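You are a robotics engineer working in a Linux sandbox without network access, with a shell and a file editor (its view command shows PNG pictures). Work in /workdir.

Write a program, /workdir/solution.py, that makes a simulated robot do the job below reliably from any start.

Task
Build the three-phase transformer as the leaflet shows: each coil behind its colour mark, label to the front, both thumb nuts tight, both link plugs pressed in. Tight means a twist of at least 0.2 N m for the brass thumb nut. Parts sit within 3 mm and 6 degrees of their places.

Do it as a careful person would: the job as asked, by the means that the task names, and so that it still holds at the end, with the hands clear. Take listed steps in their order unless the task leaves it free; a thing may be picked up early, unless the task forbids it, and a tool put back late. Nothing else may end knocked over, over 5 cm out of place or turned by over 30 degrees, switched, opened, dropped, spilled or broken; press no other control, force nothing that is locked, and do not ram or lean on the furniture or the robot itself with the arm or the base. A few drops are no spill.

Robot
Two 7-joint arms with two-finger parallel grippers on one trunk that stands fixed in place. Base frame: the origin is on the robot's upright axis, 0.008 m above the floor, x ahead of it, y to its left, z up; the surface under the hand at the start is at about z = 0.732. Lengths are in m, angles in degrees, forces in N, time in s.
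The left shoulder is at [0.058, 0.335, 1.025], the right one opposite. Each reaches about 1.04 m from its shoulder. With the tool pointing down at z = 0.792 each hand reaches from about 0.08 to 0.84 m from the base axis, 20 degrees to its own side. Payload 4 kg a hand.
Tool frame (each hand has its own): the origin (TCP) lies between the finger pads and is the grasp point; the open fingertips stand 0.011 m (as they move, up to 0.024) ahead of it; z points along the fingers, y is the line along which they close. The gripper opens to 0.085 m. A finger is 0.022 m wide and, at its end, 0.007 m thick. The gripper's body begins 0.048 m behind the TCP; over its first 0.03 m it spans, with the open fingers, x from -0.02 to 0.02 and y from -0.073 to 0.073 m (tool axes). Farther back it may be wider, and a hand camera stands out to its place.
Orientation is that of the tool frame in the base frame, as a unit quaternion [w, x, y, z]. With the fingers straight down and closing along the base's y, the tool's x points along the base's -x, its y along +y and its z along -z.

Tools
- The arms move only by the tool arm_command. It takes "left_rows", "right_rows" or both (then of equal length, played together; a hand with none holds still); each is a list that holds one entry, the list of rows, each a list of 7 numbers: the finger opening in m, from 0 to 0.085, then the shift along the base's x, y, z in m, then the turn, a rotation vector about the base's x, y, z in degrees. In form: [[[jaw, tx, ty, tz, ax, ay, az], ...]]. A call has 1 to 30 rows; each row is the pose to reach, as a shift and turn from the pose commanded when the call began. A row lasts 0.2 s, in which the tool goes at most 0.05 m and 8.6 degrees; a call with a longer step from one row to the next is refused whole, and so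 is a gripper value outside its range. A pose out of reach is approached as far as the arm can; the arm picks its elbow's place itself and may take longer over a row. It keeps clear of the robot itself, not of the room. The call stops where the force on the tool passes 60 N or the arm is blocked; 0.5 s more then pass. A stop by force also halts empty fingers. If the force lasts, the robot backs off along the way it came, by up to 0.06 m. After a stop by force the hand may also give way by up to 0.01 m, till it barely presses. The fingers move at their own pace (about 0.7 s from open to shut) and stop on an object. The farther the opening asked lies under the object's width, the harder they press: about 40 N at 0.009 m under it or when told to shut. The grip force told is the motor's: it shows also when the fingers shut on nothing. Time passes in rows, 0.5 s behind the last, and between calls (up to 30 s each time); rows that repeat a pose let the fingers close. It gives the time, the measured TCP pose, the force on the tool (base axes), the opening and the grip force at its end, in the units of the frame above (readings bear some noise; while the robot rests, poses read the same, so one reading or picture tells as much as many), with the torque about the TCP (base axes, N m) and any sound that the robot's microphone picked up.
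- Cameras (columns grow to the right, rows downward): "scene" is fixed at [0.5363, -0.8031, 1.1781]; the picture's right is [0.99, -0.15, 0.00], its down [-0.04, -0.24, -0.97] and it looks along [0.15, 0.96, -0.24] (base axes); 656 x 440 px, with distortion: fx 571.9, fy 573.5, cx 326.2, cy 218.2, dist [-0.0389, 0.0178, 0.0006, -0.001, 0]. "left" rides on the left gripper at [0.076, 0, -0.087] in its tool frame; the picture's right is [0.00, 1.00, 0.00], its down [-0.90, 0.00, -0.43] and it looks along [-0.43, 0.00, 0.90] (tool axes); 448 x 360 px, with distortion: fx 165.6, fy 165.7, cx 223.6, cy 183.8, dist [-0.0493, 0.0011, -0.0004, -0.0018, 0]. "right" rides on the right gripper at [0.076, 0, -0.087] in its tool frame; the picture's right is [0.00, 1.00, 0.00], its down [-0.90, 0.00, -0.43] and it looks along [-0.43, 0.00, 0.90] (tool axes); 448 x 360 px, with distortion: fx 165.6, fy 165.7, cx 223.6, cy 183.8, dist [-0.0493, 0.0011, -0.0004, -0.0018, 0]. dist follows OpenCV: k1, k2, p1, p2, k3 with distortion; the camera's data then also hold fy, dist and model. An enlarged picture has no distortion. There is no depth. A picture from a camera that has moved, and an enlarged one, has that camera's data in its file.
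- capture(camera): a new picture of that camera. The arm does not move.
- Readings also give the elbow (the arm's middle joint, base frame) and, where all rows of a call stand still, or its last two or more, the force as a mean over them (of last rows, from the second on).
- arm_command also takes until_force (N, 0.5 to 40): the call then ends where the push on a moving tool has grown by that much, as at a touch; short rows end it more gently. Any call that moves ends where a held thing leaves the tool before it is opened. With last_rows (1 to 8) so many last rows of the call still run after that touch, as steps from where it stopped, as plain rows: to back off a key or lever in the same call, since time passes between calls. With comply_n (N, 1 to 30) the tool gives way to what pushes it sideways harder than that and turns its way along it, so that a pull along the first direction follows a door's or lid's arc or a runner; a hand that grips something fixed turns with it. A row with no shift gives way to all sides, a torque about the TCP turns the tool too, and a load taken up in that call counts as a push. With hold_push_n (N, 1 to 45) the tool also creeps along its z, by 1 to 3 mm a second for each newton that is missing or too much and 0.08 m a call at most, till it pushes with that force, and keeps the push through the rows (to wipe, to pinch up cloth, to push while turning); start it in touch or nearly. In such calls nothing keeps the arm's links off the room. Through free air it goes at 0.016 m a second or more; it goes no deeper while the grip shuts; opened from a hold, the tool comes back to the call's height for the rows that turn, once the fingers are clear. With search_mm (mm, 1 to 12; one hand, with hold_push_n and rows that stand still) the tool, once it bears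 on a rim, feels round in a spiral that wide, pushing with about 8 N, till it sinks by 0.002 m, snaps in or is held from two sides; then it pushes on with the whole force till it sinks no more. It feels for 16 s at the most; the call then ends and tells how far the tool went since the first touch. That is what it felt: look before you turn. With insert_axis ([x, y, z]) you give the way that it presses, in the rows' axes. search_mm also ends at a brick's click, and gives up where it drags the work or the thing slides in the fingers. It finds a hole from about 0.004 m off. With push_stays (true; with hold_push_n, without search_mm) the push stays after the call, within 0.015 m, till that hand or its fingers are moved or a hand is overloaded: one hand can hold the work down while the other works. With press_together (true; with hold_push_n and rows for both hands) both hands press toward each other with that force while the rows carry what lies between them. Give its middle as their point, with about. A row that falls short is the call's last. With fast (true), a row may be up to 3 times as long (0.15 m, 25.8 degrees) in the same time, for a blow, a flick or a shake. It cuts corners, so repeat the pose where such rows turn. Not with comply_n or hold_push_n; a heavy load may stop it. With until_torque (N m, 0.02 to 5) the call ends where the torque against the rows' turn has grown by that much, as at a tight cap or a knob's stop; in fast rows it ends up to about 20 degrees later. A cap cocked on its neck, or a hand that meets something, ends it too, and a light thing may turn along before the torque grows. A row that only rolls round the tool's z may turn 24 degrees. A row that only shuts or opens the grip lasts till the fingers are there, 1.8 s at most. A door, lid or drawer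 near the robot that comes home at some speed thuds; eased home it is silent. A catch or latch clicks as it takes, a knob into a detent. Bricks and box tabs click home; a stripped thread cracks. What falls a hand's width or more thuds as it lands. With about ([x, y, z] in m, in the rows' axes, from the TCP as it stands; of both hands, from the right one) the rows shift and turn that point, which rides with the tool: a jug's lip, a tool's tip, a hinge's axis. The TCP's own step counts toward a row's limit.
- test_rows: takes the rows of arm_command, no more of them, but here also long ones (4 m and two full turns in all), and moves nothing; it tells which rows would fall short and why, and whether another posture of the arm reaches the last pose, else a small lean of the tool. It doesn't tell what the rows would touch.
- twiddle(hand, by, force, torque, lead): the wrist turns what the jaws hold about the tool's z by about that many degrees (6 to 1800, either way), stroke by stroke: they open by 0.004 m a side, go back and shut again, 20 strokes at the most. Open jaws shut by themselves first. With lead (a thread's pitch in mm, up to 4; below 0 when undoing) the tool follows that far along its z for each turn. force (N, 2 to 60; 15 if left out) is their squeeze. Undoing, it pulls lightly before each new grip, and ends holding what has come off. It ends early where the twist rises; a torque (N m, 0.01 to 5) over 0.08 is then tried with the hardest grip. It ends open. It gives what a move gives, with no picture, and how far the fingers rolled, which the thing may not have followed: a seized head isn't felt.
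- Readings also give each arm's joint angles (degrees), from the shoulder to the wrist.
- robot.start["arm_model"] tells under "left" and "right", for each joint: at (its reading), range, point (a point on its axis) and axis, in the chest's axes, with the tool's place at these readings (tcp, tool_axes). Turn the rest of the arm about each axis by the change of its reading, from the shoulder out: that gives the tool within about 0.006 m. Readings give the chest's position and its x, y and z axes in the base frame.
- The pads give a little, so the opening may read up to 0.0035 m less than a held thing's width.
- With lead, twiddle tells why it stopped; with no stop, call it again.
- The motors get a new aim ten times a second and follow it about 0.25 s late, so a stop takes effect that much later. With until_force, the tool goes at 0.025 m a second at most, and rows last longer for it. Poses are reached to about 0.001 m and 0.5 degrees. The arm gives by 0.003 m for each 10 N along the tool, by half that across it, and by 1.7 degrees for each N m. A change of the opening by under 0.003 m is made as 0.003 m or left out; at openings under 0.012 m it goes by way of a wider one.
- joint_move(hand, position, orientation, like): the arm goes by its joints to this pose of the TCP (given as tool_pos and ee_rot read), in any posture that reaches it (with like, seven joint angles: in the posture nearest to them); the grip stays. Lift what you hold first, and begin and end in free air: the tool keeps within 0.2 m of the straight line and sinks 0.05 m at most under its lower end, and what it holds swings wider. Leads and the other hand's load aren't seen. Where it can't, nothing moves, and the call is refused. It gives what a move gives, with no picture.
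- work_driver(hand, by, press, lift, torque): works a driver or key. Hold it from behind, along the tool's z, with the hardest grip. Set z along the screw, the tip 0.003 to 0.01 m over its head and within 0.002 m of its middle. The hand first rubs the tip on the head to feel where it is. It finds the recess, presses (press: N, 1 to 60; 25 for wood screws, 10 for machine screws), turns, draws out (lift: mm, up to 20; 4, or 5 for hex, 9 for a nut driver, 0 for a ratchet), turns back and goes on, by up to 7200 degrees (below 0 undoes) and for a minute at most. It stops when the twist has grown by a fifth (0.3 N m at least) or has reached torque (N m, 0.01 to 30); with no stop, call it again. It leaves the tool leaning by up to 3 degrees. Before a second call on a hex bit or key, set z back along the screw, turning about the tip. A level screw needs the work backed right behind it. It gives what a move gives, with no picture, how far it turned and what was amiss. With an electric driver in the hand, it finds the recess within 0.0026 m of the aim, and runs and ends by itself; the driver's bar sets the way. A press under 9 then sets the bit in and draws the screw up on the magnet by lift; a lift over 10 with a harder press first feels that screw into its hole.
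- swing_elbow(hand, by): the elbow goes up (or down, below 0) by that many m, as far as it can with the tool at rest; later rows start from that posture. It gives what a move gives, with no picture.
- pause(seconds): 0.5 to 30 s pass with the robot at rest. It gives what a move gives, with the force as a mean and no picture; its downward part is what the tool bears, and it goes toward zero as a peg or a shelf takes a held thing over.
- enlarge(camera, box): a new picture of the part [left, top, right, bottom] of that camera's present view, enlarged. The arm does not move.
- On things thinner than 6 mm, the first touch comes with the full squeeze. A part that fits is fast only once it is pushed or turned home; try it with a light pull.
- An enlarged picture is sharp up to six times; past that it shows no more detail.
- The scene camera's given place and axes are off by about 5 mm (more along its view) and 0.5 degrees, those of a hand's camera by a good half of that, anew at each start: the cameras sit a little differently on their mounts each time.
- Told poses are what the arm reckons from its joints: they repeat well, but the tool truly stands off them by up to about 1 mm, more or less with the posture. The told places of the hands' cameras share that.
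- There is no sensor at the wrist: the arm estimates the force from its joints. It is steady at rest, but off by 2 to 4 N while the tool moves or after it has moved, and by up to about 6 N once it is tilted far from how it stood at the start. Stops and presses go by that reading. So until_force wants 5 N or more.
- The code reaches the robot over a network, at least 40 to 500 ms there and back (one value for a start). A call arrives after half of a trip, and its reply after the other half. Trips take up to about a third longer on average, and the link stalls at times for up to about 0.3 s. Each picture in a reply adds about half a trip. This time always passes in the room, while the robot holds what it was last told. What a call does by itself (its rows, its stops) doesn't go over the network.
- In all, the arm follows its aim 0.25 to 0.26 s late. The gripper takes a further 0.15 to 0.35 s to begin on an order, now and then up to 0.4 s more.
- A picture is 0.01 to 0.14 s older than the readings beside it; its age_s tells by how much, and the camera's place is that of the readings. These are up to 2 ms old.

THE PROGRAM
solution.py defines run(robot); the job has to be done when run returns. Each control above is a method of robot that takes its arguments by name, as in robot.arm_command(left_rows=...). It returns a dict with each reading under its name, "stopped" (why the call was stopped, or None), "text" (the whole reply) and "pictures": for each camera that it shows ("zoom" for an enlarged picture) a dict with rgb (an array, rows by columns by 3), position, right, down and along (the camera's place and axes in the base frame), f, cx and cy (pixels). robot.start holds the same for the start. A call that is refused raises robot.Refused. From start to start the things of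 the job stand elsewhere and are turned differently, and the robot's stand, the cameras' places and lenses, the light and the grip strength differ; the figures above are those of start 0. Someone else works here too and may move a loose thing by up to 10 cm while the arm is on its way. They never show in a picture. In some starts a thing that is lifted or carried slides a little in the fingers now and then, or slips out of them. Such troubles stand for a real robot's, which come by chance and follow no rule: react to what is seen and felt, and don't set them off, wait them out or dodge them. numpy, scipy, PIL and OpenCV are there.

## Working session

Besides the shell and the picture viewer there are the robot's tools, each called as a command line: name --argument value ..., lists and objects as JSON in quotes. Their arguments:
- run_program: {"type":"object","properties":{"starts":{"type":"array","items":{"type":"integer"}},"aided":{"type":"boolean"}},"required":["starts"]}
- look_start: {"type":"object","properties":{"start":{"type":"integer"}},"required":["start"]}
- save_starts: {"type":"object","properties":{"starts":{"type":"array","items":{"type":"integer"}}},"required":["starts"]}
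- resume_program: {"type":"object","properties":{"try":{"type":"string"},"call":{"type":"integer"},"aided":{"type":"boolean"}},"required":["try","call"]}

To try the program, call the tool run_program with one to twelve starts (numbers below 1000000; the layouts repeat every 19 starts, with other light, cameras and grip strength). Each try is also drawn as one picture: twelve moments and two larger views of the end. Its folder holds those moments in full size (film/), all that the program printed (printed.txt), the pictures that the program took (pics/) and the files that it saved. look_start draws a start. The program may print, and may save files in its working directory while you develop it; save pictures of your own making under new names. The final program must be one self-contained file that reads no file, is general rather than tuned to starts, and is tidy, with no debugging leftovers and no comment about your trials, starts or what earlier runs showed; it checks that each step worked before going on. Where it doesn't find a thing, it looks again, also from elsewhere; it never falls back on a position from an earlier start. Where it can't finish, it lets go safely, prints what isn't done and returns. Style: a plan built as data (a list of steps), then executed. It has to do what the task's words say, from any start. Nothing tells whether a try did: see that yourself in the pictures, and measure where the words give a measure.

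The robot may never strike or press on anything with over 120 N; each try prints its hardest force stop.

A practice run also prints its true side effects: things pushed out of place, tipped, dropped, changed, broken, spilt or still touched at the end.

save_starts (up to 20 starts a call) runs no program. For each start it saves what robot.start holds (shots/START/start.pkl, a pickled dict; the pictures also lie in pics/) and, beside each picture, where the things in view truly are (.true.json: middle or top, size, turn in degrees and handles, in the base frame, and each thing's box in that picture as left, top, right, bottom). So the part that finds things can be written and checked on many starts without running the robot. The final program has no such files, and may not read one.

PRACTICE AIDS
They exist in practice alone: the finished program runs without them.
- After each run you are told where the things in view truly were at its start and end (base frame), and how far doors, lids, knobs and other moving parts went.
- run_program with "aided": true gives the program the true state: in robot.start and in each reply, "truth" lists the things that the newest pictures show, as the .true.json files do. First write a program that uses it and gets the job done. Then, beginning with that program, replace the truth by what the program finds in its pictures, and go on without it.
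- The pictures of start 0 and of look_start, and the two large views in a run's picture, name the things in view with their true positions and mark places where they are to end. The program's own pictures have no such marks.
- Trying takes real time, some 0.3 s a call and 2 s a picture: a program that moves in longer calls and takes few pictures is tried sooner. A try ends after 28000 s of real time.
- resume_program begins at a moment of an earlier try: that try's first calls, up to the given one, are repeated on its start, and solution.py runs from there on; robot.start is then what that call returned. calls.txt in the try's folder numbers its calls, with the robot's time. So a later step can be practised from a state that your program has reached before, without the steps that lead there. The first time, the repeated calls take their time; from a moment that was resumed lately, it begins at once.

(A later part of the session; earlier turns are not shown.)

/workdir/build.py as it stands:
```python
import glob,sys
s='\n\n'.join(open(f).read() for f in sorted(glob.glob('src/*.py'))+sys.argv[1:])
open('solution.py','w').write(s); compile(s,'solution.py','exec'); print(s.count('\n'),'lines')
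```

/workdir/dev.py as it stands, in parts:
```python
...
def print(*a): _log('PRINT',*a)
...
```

```bash
cd /workdir && cat src/80_plan.py; cat src/45_parts.py
```

```text
# ---------------------------------------------------------------------------
# The steps of the leaflet
# ---------------------------------------------------------------------------

ATTEMPTS = 12
NUT_TORQUES = (0.4, 0.4, 0.4, 0.35, 0.3)    # N m, try by try: a weak grip slides before the full twist
NUT_PLAY = 1.3                              # mm left under each nut until both are down
PLUG_PUSH = 50                              # N at most


@dataclasses.dataclass
class Look:
    """A step that only finds something."""

    text: str
    do: object


@dataclasses.dataclass(eq=False)
class Fit:
    """A step that brings one part to its seat."""

    text: str
    kind: Kind
    place: tuple        # of the part's underside in the base's frame, in mm
    mouth: float        # height of that underside where the part first meets its guides, in mm
    part: Part = None

    @property
    def seat(self):
        return pose(np.array(self.place) * MM)

    @property
    def entry(self):
        return (self.mouth + 4 - self.place[2]) * MM

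    def sits(self, bench, depth=0.0):
        """Whether the part, as last seen, is in its seat or up to this much deeper."""
        offset = inv(bench.base @ self.seat) @ self.part.frame
        angle = min(apart(offset, way)[1] for way in self.kind.alike)
        return (norm(offset[:2, 3]) < 3.5 * MM and -3 * MM - depth < offset[2, 3] < 3 * MM
                and (tilt(offset) if self.kind is THUMB_NUT else angle) < 6)

    def is_seen_to_sit(self, worker):
        return worker.sight(self.part, leeway(1.5, 1.5)) and self.sits(worker.bench)

    def right_way(self, hand):
        """How a long part that lies on a wrong side has to be laid down first, else None."""
        if self.kind is IRON_YOKE and not shows_sheets(hand.look(self.part.middle, 0.02), self.part.frame):
            return ON_FACE[0]
        return UPRIGHT if self.kind is CLAMP_BAR and tilt(self.part.frame) > 60 else None

    def lower(self, hand, seated):
        """Feels down toward the tool's seated pose; returns whether it got there."""
        return hand.sink(seated, 8) < 3 * MM

    def insert(self, worker, seat):
        """Puts the held part in its seat and lets go; returns whether it is seen to sit there."""
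        for _ in range(3):
            if self.lower(worker.hand, worker.line_up(seat, self.entry)):
                worker.release()
                return self.is_seen_to_sit(worker)
        raise Setback(f"the {self.kind.name} doesn't go down to its seat")

    def do(self, worker):
        for _ in range(6):
            self.part = worker.find(self.kind, self.part)
            if self.part is None:
                raise Setback(f"no loose {self.kind.name} is in sight")
            if self.sits(worker.bench):
                break
            way = self.right_way(worker.hand)
            usual = functools.partial(plan_leg, self) if way is None else functools.partial(plan_pass, way)
            legs = (plan(worker.hands, worker.bench, self.part, worker.mishaps, gap)
                    for plan in (usual, plan_pinch) for gap in (FINGER_GAP, NARROW_GAP))
            leg = next(filter(None, legs), None)
            if leg is None or worker.obstructed > 1:
                worker.shove(self.part)
                continue
            worker.pick(self.part, leg)
            if way is not None:
                worker.hand_over(leg.end)
            if not leg.last:
                worker.set_down(leg.end)
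            elif self.insert(worker, inv(worker.bench.base) @ leg.end):
                break
        else:
            raise Setback(f"the {self.kind.name} doesn't come to sit in its place")
        self.part.fitted = True


class PressIn(Fit):
    """A step that brings a plug to its sockets and presses it home."""

    def lower(self, hand, seated):
        """Pushes harder only once the pins have entered; the plug snaps as it goes home."""
        hand.heard, entered = "", (PIN_LENGTH - 4) * MM
        if hand.sink(seated, 7) > entered:
            hand.grope()
            if hand.sink(seated, 15) > entered:
                return False
        hand.press(seated, PLUG_PUSH)
        return True

    def insert(self, worker, seat):
        """Where the grip hasn't brought the plug home, the shut fingers press on its top."""
        sits, hand = super().insert(worker, seat), worker.hand
        top = worker.bench.base @ self.seat @ shift(z=PLUG_HEIGHT * MM)
        if "snap" in hand.heard or apart(top, self.part.frame @ shift(z=PLUG_HEIGHT * MM))[0] > PIN_LENGTH * MM:
            return sits
        seated = hand.within_reach(top @ turn("z", -90) @ POINTING_DOWN @ shift(z=-fingertip(0)), top[:3, 3])
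        hand.jaw = 0.0
        worker.travel(shift(z=0.02) @ seated)
        hand.sink(seated, 7)
        hand.press(seated, PLUG_PUSH)
        hand.rise(STANDOFF)
        hand.grip(OPEN / 2)
        return self.is_seen_to_sit(worker)


@dataclasses.dataclass(eq=False)
class Screw:
    """A step that turns a nut which is on its stud."""

    text: str
    fit: Fit

    def centre(self, worker):
        """Puts the open fingers round the nut, on its axis; returns how far it is above the bar."""
        hand, nut = worker.hand, self.fit.part
        nut.frame = pose(nut.frame[:3, 3])
        seen = worker.sight(nut, leeway((1, 1, 2), (1, 1, 3)))
        nut.fitted = seen and self.fit.sits(worker.bench, (THREAD_TOP - BAR_TOP) * MM)
        if not nut.fitted:
            raise Setback("the thumb nut isn't upright on its stud")
        tips = nut.frame[:3, 3] + (4 * MM + fingertip(0.026)) * UP
        hand.move(tool_pose(tips, lean_and_yaw(hand.pose)[1]), pace=0.008)
        return (inv(worker.bench.base) @ nut.frame)[2, 3] - BAR_TOP * MM

    def spin(self, worker, turns, **options):
        """Turns the nut on; returns why that ended early, or None."""
        nut = self.fit.part
        stopped = worker.hand.twiddle(turns, **options)
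        nut.frame = shift(z=-worker.hand.reading["fingers rolled"] / 360 * PITCH * MM) @ nut.frame
        return stopped

    def do(self, worker):
        if not self.fit.part.fitted:
            self.fit.do(worker)
        above = self.fit.part.middle + 0.04 * UP
        worker.take_over(hand := worker.hand_for(above))
        hand.jaw = 0.026 + 2 * FINGER_GAP
        worker.travel(tool_pose(above, hand.bearing(above)))
        self.centre(worker)
        self.turn(worker, self.centre(worker))
        worker.release()


class RunDown(Screw):
    """Runs a nut down to just above the bar; any farther, and it would lever up the bar's other end."""

    def turn(self, worker, gap):
        for _ in range(int(gap / MM / PITCH / 2) + 4):
            turns = (gap / MM - NUT_PLAY) / PITCH
            if abs(turns) < 0.6:
                return
            self.spin(worker, float(np.clip(turns, -2, 2)))
            gap = self.centre(worker)
        raise Setback("the thumb nut doesn't run down")


class Tighten(Screw):
    """Turns a nut until it bears on the bar and takes the twist."""

    def turn(self, worker, gap):
        for torque in NUT_TORQUES[:1] * int(gap / MM / PITCH / 2) + NUT_TORQUES:
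            tight = "torque asked" in str(self.spin(worker, 2, torque=torque))
            if self.centre(worker) < 2.7 * MM and tight:
                return
        raise Setback("the thumb nut doesn't come tight on the bar")


def make_plan():
    """The leaflet's steps, in its order."""
    names = {-1: "left", 1: "right"}
    nuts = {side: Fit(f"put the {names[side]} thumb nut on its stud", THUMB_NUT,
                      (side * STUD_X, CORE_Y, THREAD_TOP), STUD_TOP) for side in SIDES}
    return [
        Look("find the transformer base", Worker.find_base),
        *[Fit(f"put the {colour} coil on its limb", COILS[colour], (x, CORE_Y, RAIL_TOP), LIMB_TOP)
          for colour, x in LIMB_X.items()],
        Fit("lay the yoke on the limbs", IRON_YOKE, (0, CORE_Y, LIMB_TOP), LIMB_TOP),
        Fit("put the clamp bar over the yoke", CLAMP_BAR, (0, CORE_Y, BAR_TOP - BAR_HEIGHT), STUD_TOP - LIP),
        nuts[-1],
        RunDown("run the left thumb nut down", nuts[-1]),
        nuts[1],
        RunDown("run the right thumb nut down", nuts[1]),
        *[Tighten(f"tighten the {names[side]} thumb nut", nuts[side]) for side in SIDES[::-1]],
        *[Tighten(f"make sure that the {names[side]} thumb nut is still tight", nuts[side]) for side in SIDES[::-1]],
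        Look("find the plugs' holder", Worker.find_holder),
        *[PressIn(f"press the {names[side]} link plug in", LINK_PLUG,
                  (side * SOCKET_X, SOCKET_Y, SOCKET_TOP - PIN_LENGTH), SOCKET_TOP) for side in SIDES],
    ]


def carry_out(worker, step, troubles):
    """Tries a step until it has worked; returns whether it did."""
    for attempt in range(ATTEMPTS):
        try:
            if attempt:
                worker.recover()
            step.do(worker)
            return True
        except troubles as trouble:
            print(f"Could not {step.text}: {trouble}")
    return False


def run(robot):
    worker, plan, troubles = Worker(robot), make_plan(), (Setback, robot.Refused, ValueError, cv2.error)
    while plan and carry_out(worker, plan[0], troubles):
        plan.pop(0)
    carry_out(worker, Look("take the hands clear", Worker.withdraw), troubles)
    print("Not done: " + "; ".join(step.text for step in plan) if plan else "The transformer is built.")
# ---------------------------------------------------------------------------
# The loose parts: how they can lie, how they can be held and how they are found
# ---------------------------------------------------------------------------

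UPRIGHT, HALF_TURN, UPSIDE_DOWN = np.eye(4), turn("z", 180), turn("x", 180)
ON_FACE = [turn("x", 90), turn("x", -90)]
ON_END = [turn("y", 90), turn("y", -90)]
FINGER_GAP = 5 * MM     # between an open pad and the part
NARROW_GAP = 2.5 * MM   # the same where there is no room for more
HANDS_APART = 46        # mm, when both hold one long part


@dataclasses.dataclass
class Faces:
    """Two opposite faces that the pads can hold, in mm and degrees."""

    heading: float      # of the line from one face to the other
    width: float        # between them
    breadth: float
    heights: tuple
    aside: float = 5    # how far off their middle the pads may hold
    slope: float = 0    # of the line from one face to the other


@dataclasses.dataclass(eq=False)
class Kind:
    """What all parts of one kind share."""

    name: str
    shape: Shape
    colours: tuple      # what gives it away from afar
    footprint: tuple    # length and width from above, in m
    least_match: float  # the match of colours and edges that counts as seeing it
    rests: list         # the ways it can lie on the mat
    alike: list         # turns that leave it the same
    similar: list       # moves that leave its outline nearly the same
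    faces: list
    count: int = 1
    perches: list = dataclasses.field(default_factory=list)     # ways it may be found but isn't set down

    def grasps(self):
        """All ways to hold it: the tool's poses in the part's frame, the widths and the flaws."""
        found = [grasp for faces in self.faces for grasp in grasps_on(self.shape, faces)]
        return [np.array(column) for column in zip(*found)]


def grasps_on(shape, faces):
    """Grasps on a pair of faces; a small or off-centre patch under the pads is a flaw."""
    width, (low, high) = faces.width * MM, faces.heights
    centre = shift(z=(low + high) / 2 * MM) @ turn("z", faces.heading - 90) @ turn("x", faces.slope)
    x, z = np.meshgrid(np.arange(-10.5, 11), -np.arange(0.5, 36))
    pad = np.c_[x.ravel(), 0 * x.ravel(), z.ravel()] * MM
    surface, hand = skin(shape.solids[:3], 8 * MM), gripper(width)
    links, body = hand[PAD_BOXES:FINGER_BOXES - 2], hand[FINGER_BOXES - 2:]
    spacing, asides = max(min(high - low, faces.breadth) / 7, 2), (0, -faces.aside, faces.aside)
    for pitch, bite, aside in itertools.product(np.arange(-180, 180, 7.5), range(-2, 6), asides):
        tips = turn("y", pitch) @ POINTING_DOWN @ shift(aside * MM, 0, bite * spacing * MM)
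        points = apply(tips, pad) / MM
        patch = points[(np.abs(points[:, 0]) < faces.breadth / 2) & (np.abs(points[:, 2]) < (high - low) / 2)]
        if len(patch) < 55:
            continue
        flaw = 150 / len(patch) + norm(patch.mean(0)) / (1.5 * spacing + 3) + abs(aside) / 15
        for side in (UPRIGHT, HALF_TURN):
            hold = centre @ tips @ shift(z=-fingertip(width)) @ side
            held = apply(inv(hold), surface)
            if clearance(held, body).min() > 8 * MM and clearance(held, links).min() > 0:
                yield hold, width, flaw


def flipped(height):
    return shift(z=2 * height * MM) @ UPSIDE_DOWN


def coil_kind(colour):
    turns = [turn("z", angle) @ way for angle in range(0, 360, 90) for way in (UPRIGHT, flipped(26.2))]
    return Kind(f"{colour} coil", coil_shape(colour), (colour, "iron", "orange"), (0.052, 0.052), 1.0,
                [UPRIGHT, UPSIDE_DOWN] + ON_FACE + ON_END, [UPRIGHT], turns[1:],
                [Faces(way, 52, 48, (0, 52)) for way in (0, 90)])


COILS = {colour: coil_kind(colour) for colour in LIMB_X}
IRON_YOKE = Kind("iron yoke", YOKE, ("iron",), (0.148, 0.024), 1.42, [UPRIGHT],
                 [UPRIGHT, HALF_TURN], [], [Faces(90, 24, 148, (1, 23), aside=HANDS_APART / 2)])
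CLAMP_BAR = Kind("clamp bar", BAR, ("blue",), (0.21, 0.028), 1.0, [UPRIGHT, UPSIDE_DOWN] + ON_FACE,
                 [UPRIGHT, HALF_TURN], [flipped(7.5)],
                 [Faces(90, 33, 148, (0, 15), aside=HANDS_APART / 2),
                  Faces(90, 15, 148, (-9, 24), aside=HANDS_APART / 2, slope=90)])
THUMB_NUT = Kind("thumb nut", NUT, ("brass",), (0.024, 0.024), 1.12, [UPRIGHT, UPSIDE_DOWN] + ON_FACE,
                 [turn("z", way) for way in range(0, 180, 15)], [flipped(10.5)],
                 [Faces(0, 26, 12, (5, 16), aside=7)], count=2, perches=[turn("x", 45)])
LINK_PLUG = Kind("link plug", PLUG, ("orange",), (0.018, 0.018), 1.42, ON_FACE + ON_END + [UPSIDE_DOWN],
                 [UPRIGHT, HALF_TURN], [flipped(23)],
                 [Faces(0, 31, 11, (12, 34)), Faces(90, 13, 28, (12, 34))], count=2, perches=[UPRIGHT])
PLUG_HOLDER = Kind("plug holder", HOLDER, ("holder",), (0.084, 0.046), 1.0, [UPRIGHT], [UPRIGHT], [], [])


def resting(shape, spot, way):
    """The shape's pose when it lies this way with its middle over the spot."""
    frame = way @ shift(*-shape.middle)
    return spot @ shift(z=-apply(frame, shape.corners)[:, 2].min()) @ frame


def levelled(shape, frame, level):
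    """The pose with its most upright axis made quite upright, and on the mat if it nearly is."""
    axis = max((side * frame[:3, k] for k in range(3) for side in SIDES), key=lambda axis: axis[2])
    frame = nudged(frame @ shift(*shape.middle), np.r_[0, 0, 0, swing(axis, UP)]) @ shift(*-shape.middle)
    gap = apply(frame, shape.corners)[:, 2].min() - level
    return shift(z=-gap) @ frame if gap < 4.5 * MM else frame


def refine(views, shape, guess, slack, blockers):
    """An edge fit, with the sum of its colour match and its edge match."""
    starts = [search_edges(views, shape, guess @ turn("z", phase), slack, blockers) for phase in shape.phases]
    frame, edges = best_fit(fit_edges(views, shape, start, slack / 2, blockers, (0.8, 0.5, 0.5)) for start in starts)
    if len(shape.phases) > 1:
        frame = frame @ turn("z", heading(guess[:3, 0] @ frame[:3, :3]))
    return frame, edges + colour_fit(views, shape, frame, blockers)


def follow(views, shape, guess, slack, blockers):
    """The pose of a part that is at or near the guess, and how well it matches."""
    def merit(fit):
        stray = norm(inv(slack) @ step_between(guess @ shift(*shape.middle), fit[0] @ shift(*shape.middle)))
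        return fit[1] - 0.6 * colour_fit(views, shape, fit[0], blockers) - min(0.02 * stray, 0.15)

    starts = [guess] + climb(views, shape, [guess] * 6, 2 * slack, 2)
    fits = [refine(views, shape, start, slack, blockers) for start in starts]
    for spread in (2, 1):
        fits.append(refine(views, shape, max(fits, key=merit)[0], spread * slack, blockers))
    return max(fits, key=merit)


def is_other_coil(views, kind, frame):
    """Whether a coil at this pose looks more like one of another colour."""
    if kind not in COILS.values():
        return False
    fits = {coil: colour_fit(views, coil.shape, frame) for coil in COILS.values()}
    return max(fits.values()) > fits[kind] + 0.03


def settle(views, kind, guesses, level, blockers):
    """The best fit from these guesses; it counts against a pose if it floats or is sunk into something."""
    def weighed(frame, match):
        points = apply(frame, kind.shape.edges[:, :3])
        gap = np.minimum(points[:, 2] - level, clearance(points, blockers)).min() / MM
        return frame, match - 0.15 * ramp(gap, 2.5, 4.5) - 0.3 * ramp(gap, 12, 20) - 0.5 * ramp(-gap, 2.5, 4.5)

    fit = best_fit(weighed(*refine(views, kind.shape, guess, leeway(3, 4), blockers)) for guess in guesses)
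    if fit[1] < kind.least_match - 0.6:
        return fit
    guesses = [fit[0] @ move for move in [UPRIGHT] + kind.similar]
    fit = best_fit([fit] + [weighed(*refine(views, kind.shape, guess, leeway(3, 4), blockers)) for guess in guesses])
    slack = leeway((2, 2, 0.3), (0.02, 0.02, 3))
    flat = weighed(*follow(views, kind.shape, levelled(kind.shape, fit[0], level), slack, blockers))
    frame, match = flat if flat[1] > fit[1] - 0.1 else fit
    return frame, 0.0 if is_other_coil(views, kind, frame) else match


def recognise(views, kind, spot, level, blockers):
    """The best pose of a part near the spot, and how well it matches."""
    shape, slender, guesses = kind.shape, kind.footprint[0] > 2 * kind.footprint[1], []
    wide = leeway(np.array([1, 1, 0.7]) * (3 + 80 * shape.radius), 9)
    slack = leeway((10, 4, 2), (1, 1, 3), spot) if slender else wide
    for way in kind.rests + kind.perches:
        frames = [resting(shape, spot, turn("z", yaw) @ way) for yaw in range(0, 360, 180 if slender else 20)]
        guesses += climb(views, shape, frames, slack, 2)
    guesses.sort(key=lambda guess: -colour_fit(views, shape, guess))
    return settle(views, kind, guesses[:8], level, blockers)


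def shows_sheets(view, yoke):
    """Whether the yoke's top shows the edges of its sheets, which lie 2 mm apart."""
    along, across = np.meshgrid(np.arange(-48, 48, 0.5), np.arange(-8, 8, 0.25))
    points = apply(yoke, np.dstack([along, across, np.full_like(along, 24)]) * MM)
    top = sample(np.float32(view.rgb).mean(2), view.project(points)).reshape(len(points), 8, -1).mean(2) + 1
    wave = np.hanning(len(top)) * np.exp(1j * np.pi * across[:, 0]) * 4 / len(top)
    return np.percentile(np.abs(wave @ (top / top.mean(0) - 1)), 70) > 0.009


def candidates(views, chart, kind, known, count):
    """Spots where a part of this kind may lie, each with its merit."""
    height = 1.3 * kind.shape.middle[2]
    image = chart.draw(views, kind.colours, height, known)
    if len(kind.colours) > 2:
        own = np.maximum(chart.draw(views, kind.colours[:1], height, known) + 0.8, 0)
        image = (image + 1) * ramp(cv2.blur(own, (45, 45)), 0, 0.025) - 1
    return chart.spots(chart.without_lines(image) if kind is THUMB_NUT else image, *kind.footprint, count)


def recognise_base(views, chart):
    """The base's pose from its yellow and red marks, or None."""
    guesses = []
    for view in views:
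        marks = [[spot[:3, 3] for _, spot in chart.spots(chart.draw([view], [colour], 14 * MM), 0.041, 0.02, 8)]
                 for colour in ("yellow", "red")]
        guesses += [pose((left + right) / 2) @ turn("z", heading(right - left)) @ shift(y=18 * MM)
                    for left, right in itertools.product(*marks) if abs(norm(right - left) - 0.124) < 0.025]
    if not guesses:
        return None
    guess = climb(views, BASE, guesses, leeway(6, (0, 0, 3)))[0]
    frame, edges = fit_edges(views, BASE, guess, leeway(4, (0.01, 0.01, 2)), [], reaches=(4, 3))
    return frame if edges > 0.15 else None
```

```bash
cd /workdir && cat dev.py mk.sh mont.py lg.sh ev.sh; grep -v -E "enlarge|test_rows|arm_command$" runs/059_start3024/calls.txt | cut -c1-200; ls runs/059_start3024/pics | grep png | tr '\n' ' ' | sed 's/_zoom.png//g'
```

```text
# ---- development harness (not part of the final program) ----
import pickle as _pk, traceback as _tb, time as _time
np.set_printoptions(precision=1, suppress=True, linewidth=220)
_MODEL={"left": {"at": [4.45, 16.89, 36.57, 84.08, -10.02, 82.26, -147.75], "range": [[-175.0, 175.0], [-126.0, 126.0], [-175.0, 175.0], [2.0, 145.0], [-175.0, 175.0], [-117.0, 117.0], [-175.0, 175.0]], "point": [[0.06, 0.33, -0.1284], [0.0604, 0.3354, 0.0], [0.1218, 0.337, 0.2013], [0.186, 0.3269, 0.4015], [0.3639, 0.4318, 0.3726], [0.4527, 0.4877, 0.3585], [0.453, 0.4877, 0.191]], "axis": [[0.0, 0.0, -1.0], [0.0775, 0.997, 0.0], [0.2896, -0.0225, 0.9569], [-0.5061, 0.845, 0.1731], [0.8379, 0.5292, -0.1335], [-0.5339, 0.8455, 0.0006], [0.0008, 0.0012, -1.0]], "slides": [False, False, False, False, False, False, False], "tcp": [0.4531, 0.4879, 0.049], "tool_axes": [[-1.0, -0.0003, -0.0008], [-0.0003, 1.0, 0.0012], [0.0008, 0.0012, -1.0]]}, "right": {"at":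 [9.55, 29.19, 47.87, 83.72, -21.74, 76.73, -140.36], "range": [[-175.0, 175.0], [-126.0, 126.0], [-175.0, 175.0], [2.0, 145.0], [-175.0, 175.0], [-117.0, 117.0], [-175.0, 175.0]], "point": [[0.06, -0.33, -0.1284], [0.0609, -0.3353, 0.0], [0.1631, -0.3246, 0.1837], [0.2677, -0.3026, 0.365], [0.4271, -0.4273, 0.3148], [0.5066, -0.493, 0.2905], [0.5065, -0.493, 0.123]], "axis": [[0.0, 0.0, 1.0], [-0.166, 0.9861, 0.0], [-0.4809, -0.081, -0.873], [0.5272, 0.7689, -0.3617], [-0.749, 0.6215, 0.2297], [0.6384, 0.7697, -0.0013], [0.001, 0.0009, 1.0]], "slides": [False, False, False, False, False, False, False], "tcp": [0.5064, -0.4931, -0.019], "tool_axes": [[-1.0, 0.0005, 0.001], [0.0005, 1.0, -0.0009], [-0.001, -0.0009, -1.0]]}}
_LOG=[]; _S=dict(n=0,pic=0,truth={},t=0)
def _log(*a): _LOG.append(f"[{_S['n']} p{_S['pic']} t{_S['t']:.0f}] "+' '.join(str(x) for x in a)); open('log.txt','a').write(_LOG[-1]+'\n')
def _md(s): return np.r_[s[:3]*1e3,np.degrees(s[3:])]
class _Robot:
    def __init__(s,r):
        s.r=r; s.start=r.start; s.Refused=r.Refused
        if r.start['time']>0:
            w=r.start['left_grip_width']; st=dict(r.arm_command(left_rows=[[[min(w+.01,.085),0,0,.02*k,0,0,0] for k in [0,0,0,*range(9),8]]]))
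            st['pictures']={c:r.capture(camera=c)['pictures'][c] for c in('left','right')}
            st['arm_model']=_MODEL; s.start=st
    def __getattr__(s,name):
        def call(**k):
            try: r=getattr(s.r,name)(**k)
            except s.Refused as e: _log('REFUSED',name,e); raise
            _S['n']+=1; _S['pic']+=len(r.get('pictures') or ()); _S['t']=r.get('time',_S['t'])
            for nm in {t['name'] for t in r.get('truth') or []}:
                if r.get('pictures'): _S['truth'][nm]=[t for t in r['truth'] if t['name']==nm]
            side=k.get('hand') or ('left' if 'left_rows' in k else 'right')
            extra={a:b for a,b in r.items() if a not in s.start and a not in('truth',) and 'allow' not in a and 'stop' not in a and not a.startswith(('left_','right_')) and name!='enlarge' and a!='every row is in reach'}
            opts={a:b for a,b in k.items() if 'rows' not in a}
            if name not in('enlarge','capture') and (opts and opts!={'until_force':8} or r.get('stopped') or extra):
                _log(' ',name,opts,'| stop:',str(r.get('stopped')).split('; the commanded')[0].replace('the force on the tool changed by as much as was asked','TOUCH').replace('stopped in ',''),'|',extra or '',np.array(r.get(side+'_tool_pos',0))*1e3,'F',r.get(side+'_contact_force'),'M',r.get(side+'_moment'),'w',r.get(side+'_grip_width'),r.get(side+'_grip_force'))
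            if side+'_joint angles' in r and name!='enlarge': open('joints.txt','a').write(f"{_S['n']} {name} {side} {r[side+'_joint angles']} {r[side+'_tool_pos']}\n")
            if name=='twiddle' and r.get('stopped'): _log('   TEXT',[l for l in r['text'].split('\n') if not l.startswith(('left','right','chest','time'))])
            return r
        return call
def _vs(kind,frame):
    m=apply(frame,kind.shape.middle); ts=[t for nm,l in _S['truth'].items() if nm.endswith(kind.name) for t in l]
    if not ts: return f'at {m*1e3} yaw {heading(frame[:3,0]):.0f} tilt {tilt(frame):.0f}'
    t=min(ts,key=lambda t:norm(m-t['centre'])); return f"at {m*1e3} err {(m-t['centre'])*1e3} dyaw {wrap(heading(frame[:3,0])-t['yaw']):.0f} tilt {tilt(frame):.0f}/{t['tilt']}"
_KIND={id(k.shape):k for k in [*COILS.values(),IRON_YOKE,CLAMP_BAR,THUMB_NUT,LINK_PLUG,PLUG_HOLDER]}
def _dump(tag,views,**k):
    _pk.dump(dict(views=[dict(rgb=v.rgb,focus=v.focus,centre=v.centre,size=v.size,told=v.told,opening=v.opening) for v in views],eye=dict(mount=views[0].eye.mount,correction=views[0].eye.correction,tint=views[0].eye.tint),truth=_S['truth'],**k),open(f"{tag}_{_S['n']:04d}_{len(_LOG)}.pkl",'wb'))
def _wrap(owner,name,after):
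    f=owner[name] if isinstance(owner,dict) else getattr(owner,name)
    def g(*a,**k):
        t0=_time.process_time(); r=f(*a,**k); _S['dt']=_time.process_time()-t0; after(r,*a,**k); return r
    owner.__setitem__(name,g) if isinstance(owner,dict) else setattr(owner,name,g)
def _a(r,views,kind,spot,level,blockers,*a): _log('recognise',kind.name,f'{r[1]:.2f} col {colour_fit(views,kind.shape,r[0]):.2f}',_vs(kind,r[0])); _dump('rec',views,kind=kind.name,spot=spot,level=level,blockers=blockers,result=r)
_wrap(globals(),'recognise',_a)
def _a(r,views,shape,guess,slack,blockers):
    if any(f.name=='recognise' for f in _tb.extract_stack()): return
    k=_KIND[id(shape)]; T=inv(views[0].tool); _log('follow',k.name,f'{r[1]:.2f} col {colour_fit(views,shape,r[0]):.2f}','step(tool)',_md(step_between(T@guess@shift(*shape.middle),T@r[0]@shift(*shape.middle))),_vs(k,r[0])); _dump('fol',views,kind=k.name,guess=guess,slack=slack,blockers=blockers,result=r)
_wrap(globals(),'follow',_a)
def _a(r,views,shape,guess,slack,blockers,*a,**k):
    if shape is BASE and not k: _log('   base',f'{r[1]:.2f}',np.round(_md(step_between(guess,r[0])),2).tolist())
_wrap(globals(),'fit_edges',_a)
_wrap(globals(),'fit_mount',lambda r,views,eye,base,b:_log('mount',eye.side,np.round(_md(step_between(np.eye(4),eye.correction)),2).tolist(),'base',r[:3,3]*1e3,round(heading(r[:3,0]),1),round(tilt(r),2)))
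def _a(r,step,hands,bench,part,m,gap):
    if r is None: _log('leg NONE',gap); return
    d=lambda T:f"lean {180-tilt(T):.0f} roll {wrap(lean_and_yaw(T)[1]-r.hand.bearing(T[:3,3])):.0f}"
    _log('leg',r.hand.side,'last' if r.last else f'via {r.end[:3,3]*1e3} tilt {tilt(r.end):.0f}','tips',apply(r.hold,(0,0,fingertip(r.width)))*1e3,'w',r.width,'| pick',d(r.start@r.hold),f'tipped {apart(r.start,part.frame)[1]:.0f}','| put',d(r.end@r.hold),f"{_S['dt']:.1f}s")
    k,c=bench.reliefs(); cv2.imwrite(f"relief_{_S['n']:04d}.png",np.uint8(np.clip(np.dstack([k.heights[::2,::2]*0+(k.heights[::2,::2]>0)*255,k.heights[::2,::2]*1800,np.sqrt(c.heights/.27)*255]),0,255))[::-1])
_wrap(globals(),'plan_leg',_a); _wrap(globals(),'plan_pinch',lambda r,*a,f=_a:(_log('PINCH'),f(r,None,*a)))
_wrap(globals(),'plan_shove',lambda r,h,b,p,m:_log('shove',r[0][:3,3]*1e3,r[1][:3,3]*1e3,'part',p.middle*1e3,f"{_S['dt']:.1f}s"))
_wrap(Arm,'sink',lambda r,s,g,f:_log(f'sink {f} gap {r*1e3:.1f}',s.force))
_wrap(Screw,'centre',lambda r,*a:_log(f'nut gap {r*1e3:.1f}'))
_wrap(Fit,'sits',lambda r,s,b,*a:norm((inv(b.base@s.seat)@s.part.frame)[:3,3])<.02 and _log('sits',r,_md(step_between(np.eye(4),inv(b.base@s.seat)@s.part.frame))))
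_wrap(Worker,'survey',lambda r,s:_log('survey'))
_wrap(Arm,'grip',lambda r,s,o:_log('grip',round(o*1e3,1),'->',round(s.opening*1e3,1),s.read('grip_force'),'F',s.force))
_wrap(Arm,'untwist',lambda r,s:_log('UNTWIST',s.side,s.read('joint angles')))
_wrap(Bench,'disown',lambda r,s,p:_log('DISOWN',p.kind.name,_vs(p.kind,p.frame)))
_wrap(globals(),'plan_pass',lambda r,roll,h,b,p,m,g:_log('PASS',round(tilt(roll)),r and (r.hand.side,r.hold[:3,3]*1e3,r.end[:3,3]*1e3)))
_wrap(globals(),'settle',lambda r,views,kind,*a:len(views)>2 and _log('inspect',kind.name,f'{r[1]:.2f}',_vs(kind,r[0])))
_wrap(Worker,'examine',lambda r,s,k,p:r is None and _log('nothing at',p*1e3))
_pc=np.percentile
def _a(r,view,yoke):
    along, across = np.meshgrid(np.arange(-48, 48, 0.5), np.arange(-8, 8, 0.25))
    top = sample(np.float32(view.rgb).mean(2), view.project(apply(yoke, np.dstack([along, across, np.full_like(along, 24)]) * MM))).reshape(64, 8, -1).mean(2) + 1
    _log('sheets',r,np.abs(np.hanning(64) * np.exp(1j * np.pi * across[:, 0]) / 16 @ (top / top.mean(0) - 1))*1e3)
_wrap(globals(),'shows_sheets',_a)
_co=carry_out
def carry_out(worker,step,*a):
    _log('=====',step.text); return _co(worker,step,*a)
_print=print
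def print(*a): _log('PRINT',*a)
ONLY=None
_mp=make_plan
def make_plan():
    P=_mp()
    if not ONLY: return P
    def fake(s):
        def do(w):
            if isinstance(s,Fit) and s.kind is not THUMB_NUT and FAKE: w.bench.parts.append(Part(s.kind,w.bench.base@s.seat,True))
        return Look('skip',do)
    return [s if any(o in s.text for o in ONLY+('transformer base',)) else fake(s) for s in P]
_run=run
def run(robot):
    t0=_time.time()
    try: _run(_Robot(robot))
    except Exception: _log(_tb.format_exc())
    _print(_LOG[-1][-300:],'| setbacks',sum('Could not' in l for l in _LOG),'real',round(_time.time()-t0))
_press=Arm.press
def _p(s,g,f):
    tr=[]; play=s.play; p0=s.pose; f0=s.force
    def pl(*a,**k):
        r=play(*a,**k); d=s.force-f0; tr.append(f"{d[2]:.0f}({norm(d[:2]):.0f},{norm((s.pose-p0)[:2,3])*1e3:.1f})>{(s.pose-g)[2,3]*1e3:.1f}"+'*'*('snap' in str(s.reading.get('heard')))); return r
    s.play=pl
    try: _press(s,g,f)
    finally: del s.play
    _log('PRESS','top' if s.jaw==0 else 'grip',' '.join(tr))
Arm.press=_p
#!/bin/bash
# mk.sh [words...] : dev build, optionally only the steps naming these words
python3 build.py dev.py
if [ $# -gt 0 ]; then printf "ONLY=(%s); FAKE=%s\n" "$(printf "'%s'," "$@")" "${FAKE:-True}" >> solution.py; fi
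import sys
from PIL import Image
out=sys.argv[1]; cols=int(sys.argv[2]); sc=float(sys.argv[3]); ims=[Image.open(f).convert('RGB') for f in sys.argv[4:]]
ims=[i.resize((int(i.width*sc),int(i.height*sc)),Image.LANCZOS) for i in ims]
w=max(i.width for i in ims);h=max(i.height for i in ims)
W=Image.new('RGB',(w*cols,h*((len(ims)+cols-1)//cols)))
for k,i in enumerate(ims): W.paste(i,(w*(k%cols),h*(k//cols)))
W.save(out)
#!/bin/bash
# short log: drops poor recognitions and base fits
grep -vE "recognise [a-z ]+ (-|0\.[0-7])|    base |grip .* 0\.[0-9] F" runs/$1/log.txt | sed -E 's/ +/ /g; s/\[ /[/g; s/arm_command//; s/until_force/uf/; s/ \(left hand\)//; s/step\(tool\)/st/; s/ M \[.*//; s/recognise/rec/; s/follow/fol/; s/link plug/plug/; s/thumb nut/nut/; s/at \[[^]]*\] err/err/' | uniq | cut -c1-${2:-170}
#!/bin/bash
for d in runs/$1; do echo "-- $d"; ./lg.sh ${d#runs/} 330 | grep -E "Could not|PASS|UNTWIST|test_rows|DISOWN|REFUSED|Traceback|shove${2:+|$2}" | sed -E 's/\(1 is at the shoulder\)//g; s/\{\} \| stop: None \|//; s/PRINT Could not (put|lay|press|run|find) the//; s/ (on its (limb|stud)|on the limbs|over the yoke):/:/; s/array//g; s/row [0-9, ]+\(row/(row/; s/; the commanded.*//; s/ t[0-9]+\]/]/; s/a move ended early/MEE/; s/stopped in //' | awk '{k=$0; gsub(/[-0-9. ]/,"",k)} k!=p{print} {p=k}' | cut -c1-${3:-150} | head -${4:-40}; done
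000_left.png 000_right.png 000_scene.png 006 009 012 016 019 023 027 031 034 038 041 045 049 052 056 066 067 068 070 071 072 079 083 086 090 099 100 101 103 104 105 111 115 118 122 132 133 134 136 137 138 144 147 151 152 155 164 165 166 169 170 171 176 180 183 187 196 199 202 211 214 218 221 224 227 230 234 237 240 246 249 252 262 266 269 272 275 278 281 285 288 291 294 297 301 304 307 310 315 319 322 325 328 338 341 344 347 350 354 357 360 363 366 371 375 378 387 391 394 397 400 403 406 409 412 415 419 422 425 428 433 436 440 449 452 455 458 462 465 468 471 474 477 482 485 489 
```

```bash
cd /workdir && P=runs/059_start3024/pics; python3 mont.py tmp/m.png 4 0.42 $P/211_zoom.png $P/214_zoom.png $P/218_zoom.png $P/221_zoom.png $P/246_zoom.png $P/249_zoom.png $P/252_zoom.png $P/262_zoom.png $P/199_zoom.png $P/202_zoom.png $P/196_zoom.png $P/187_zoom.png; python3 -c "
from PIL import Image; print(Image.open('tmp/m.png').size)"; cat $P/211_zoom.json; ls runs/059_start3024/film
```

```text
(752, 450)
{"position": [0.5308, 0.548, 1.1403], "right": [0.516, -0.8566, -0.0002], "down": [-0.7731, -0.4658, 0.4304], "along": [-0.3687, -0.2219, -0.9027], "f": 254.7, "cx": 220.9, "cy": 318.8, "age_s": 0.024}00_0s.png
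01_25s.png
02_50s.png
03_99s.png
04_133s.png
05_169s.png
06_212s.png
07_266s.png
08_334s.png
09_459s.png
10_572s.png
11_702s.png
```

View /workdir/tmp/m.png

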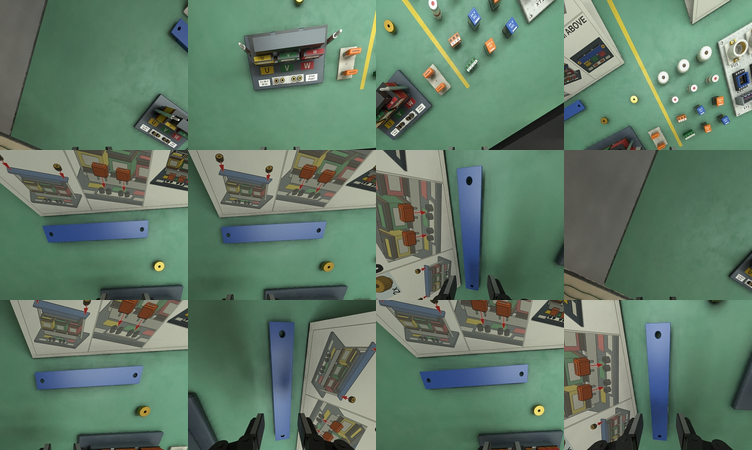

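View /workdir/runs/059_start3030/film.png

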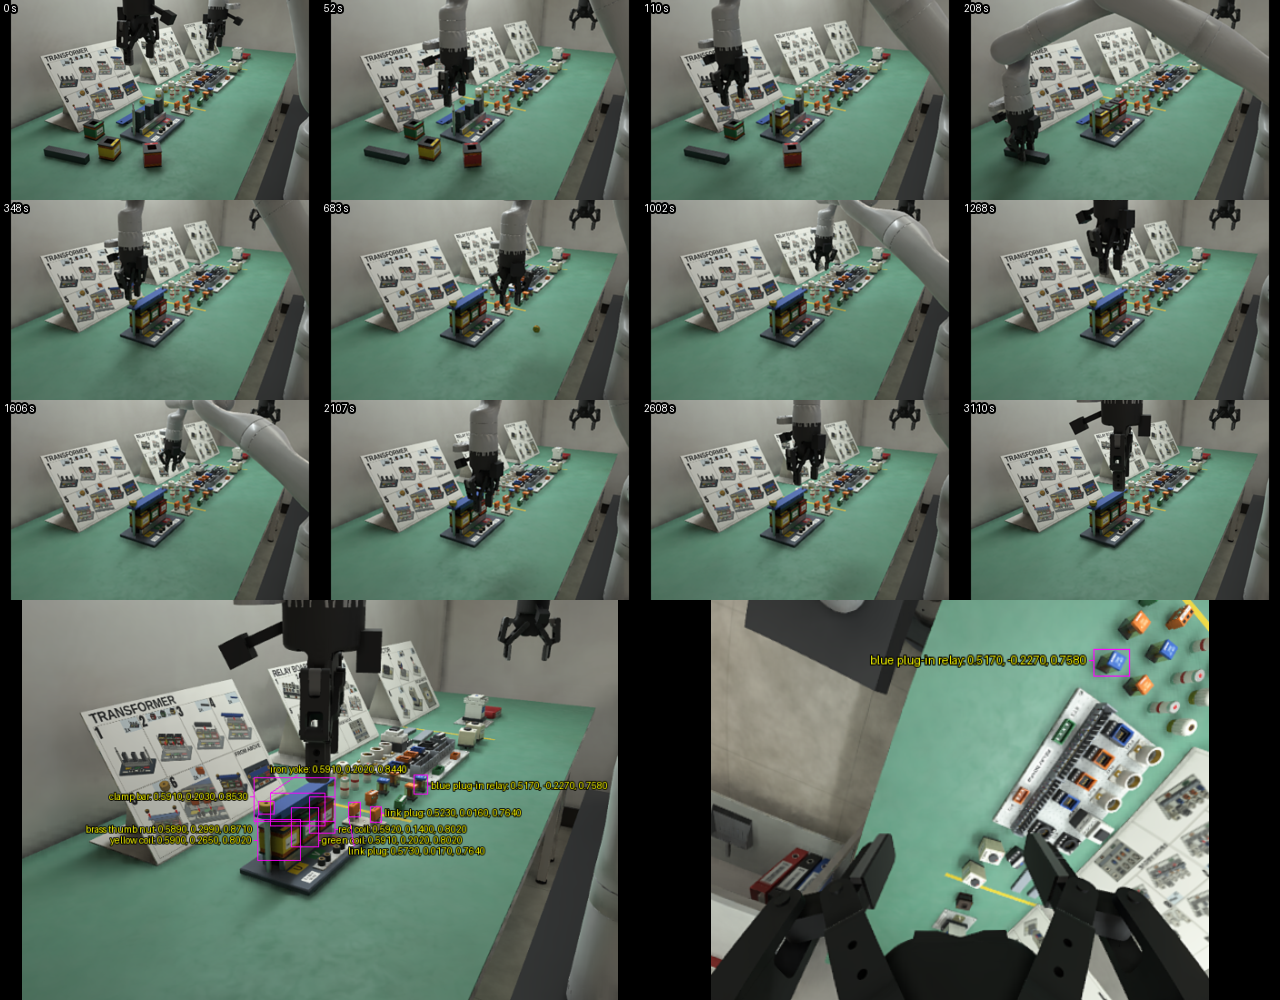

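```bash
cd /workdir && P=runs/059_start3024/pics; python3 mont.py tmp/m.png 3 1.0 $P/180_zoom.png $P/183_zoom.png $P/187_zoom.png $P/196_zoom.png $P/199_zoom.png $P/202_zoom.png; cp -r src src_v7; ./mk.sh
```

```text
2203 lines
```

View /workdir/tmp/m.png

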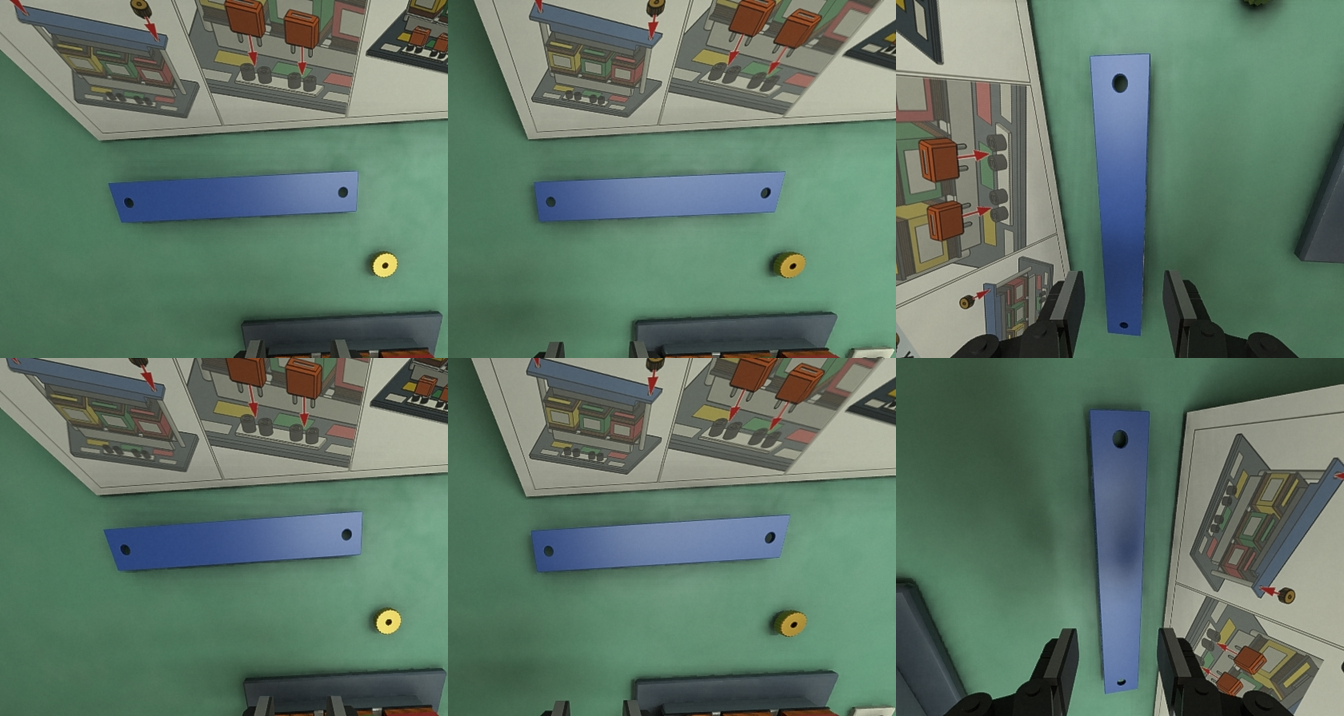

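run_program --starts '[3024,3030]' --aided true

```text
start 3024: the program ran to its end; ended at 690 s after 458 calls; force stops 0; side effects: none; picture: runs/060_start3024/film.png
truly, at the start (base frame, m): yellow coil middle [0.68, 0.32, 0.764], turned -101.0 degrees; green coil middle [0.639, 0.484, 0.764], turned 3.0 degrees; red coil middle [0.549, 0.434, 0.764], turned -65.0 degrees; iron yoke middle [0.512, 0.597, 0.75], turned -158.0 degrees; clamp bar middle [0.752, 0.317, 0.746], turned -90.0 degrees; brass thumb nut middle [0.685, 0.175, 0.746], turned -46.0 degrees; link plug middle [0.505, 0.029, 0.765], turned -89.0 degrees; brass thumb nut middle [0.7, 0.037, 0.746], turned -115.0 degrees; link plug middle [0.555, 0.03, 0.765], turned -89.0 degrees; green terminal block middle [0.497, -0.084, 0.753], turned -83.0 degrees; orange plug-in relay middle [0.498, -0.15, 0.759], turned -95.0 degrees; orange terminal block middle [0.569, -0.083, 0.753], turned -96.0 degrees; blue plug-in relay middle [0.499, -0.214, 0.759], turned -81.0 degrees; blue plug-in relay middle [0.57, -0.149, 0.759], turned -84.0 degrees; fuse cartridge middle [0.642, -0.084, 0.763], turned -89.0 degrees; fuse cartridge middle [0.647, -0.148, 0.763], turned -89.0 degrees
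truly, at the end (base frame, m): yellow coil middle [0.571, 0.277, 0.802], turned -89.0 degrees; green coil middle [0.572, 0.215, 0.802], turned -89.0 degrees; red coil middle [0.573, 0.152, 0.802], turned -89.0 degrees; iron yoke middle [0.572, 0.214, 0.844], turned 91.0 degrees; clamp bar middle [0.795, 0.317, 0.746], turned -90.0 degrees; brass thumb nut middle [0.685, 0.175, 0.746], turned -46.0 degrees; link plug middle [0.505, 0.029, 0.765], turned -89.0 degrees; brass thumb nut middle [0.7, 0.037, 0.746], turned -115.0 degrees; link plug middle [0.555, 0.03, 0.765], turned -89.0 degrees; green practice plug middle [0.116, 0.673, 0.744], turned 1.0 degrees; blue plug-in relay middle [0.499, -0.214, 0.759], turned -81.0 degrees
e right thumb nut on its stud; run the right thumb nut down; tighten the right thumb nut; tighten the left thumb nut; make sure that the right thumb nut is still tight; make sure that the left thumb nut is still tight; find the plugs' holder; press the left link plug in; press the right link plug in | setbacks 12 real 534

start 3030: the program ran to its end; ended at 1102 s after 395 calls; force stops 0; side effects: none; picture: runs/060_start3030/film.png
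truly, at the start (base frame, m): yellow coil middle [0.594, 0.419, 0.764], turned -78.0 degrees; green coil middle [0.722, 0.356, 0.764], turned -85.0 degrees; red coil middle [0.465, 0.379, 0.764], turned 40.0 degrees; iron yoke middle [0.699, 0.5, 0.75], turned 13.0 degrees; clamp bar middle [0.693, 0.144, 0.745], turned -91.0 degrees; brass thumb nut middle [0.64, -0.001, 0.746], turned -99.0 degrees; link plug middle [0.523, 0.016, 0.764], turned -89.0 degrees; brass thumb nut middle [0.746, 0.027, 0.746], turned -107.0 degrees; link plug middle [0.573, 0.017, 0.764], turned -89.0 degrees; green terminal block middle [0.515, -0.097, 0.753], turned -83.0 degrees; orange plug-in relay middle [0.516, -0.163, 0.758], turned -95.0 degrees; orange terminal block middle [0.587, -0.096, 0.753], turned -96.0 degrees; blue plug-in relay middle [0.588, -0.162, 0.758], turned -84.0 degrees; blue plug-in relay middle [0.517, -0.227, 0.758], turned -81.0 degrees; fuse cartridge middle [0.66, -0.097, 0.763], turned -89.0 degrees; orange plug-in relay middle [0.589, -0.226, 0.758], turned -99.0 degrees
truly, at the end (base frame, m): yellow coil middle [0.59, 0.264, 0.802], turned -89.0 degrees; green coil middle [0.59, 0.202, 0.802], turned -89.0 degrees; red coil middle [0.592, 0.14, 0.802], turned -89.0 degrees; iron yoke middle [0.591, 0.202, 0.844], turned -89.0 degrees; clamp bar middle [0.592, 0.202, 0.853], turned -89.0 degrees; brass thumb nut middle [0.589, 0.299, 0.869], turned 168.0 degrees; link plug middle [0.52, 0.228, 0.774], turned 91.0 degrees; brass thumb nut middle [0.592, 0.105, 0.869], turned 57.0 degrees; link plug middle [0.521, 0.174, 0.774], turned -89.0 degrees; blue plug-in relay middle [0.517, -0.227, 0.758], turned -81.0 degrees
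[395 p127 t1102] PRINT The transformer is built. | setbacks 0 real 1147
```

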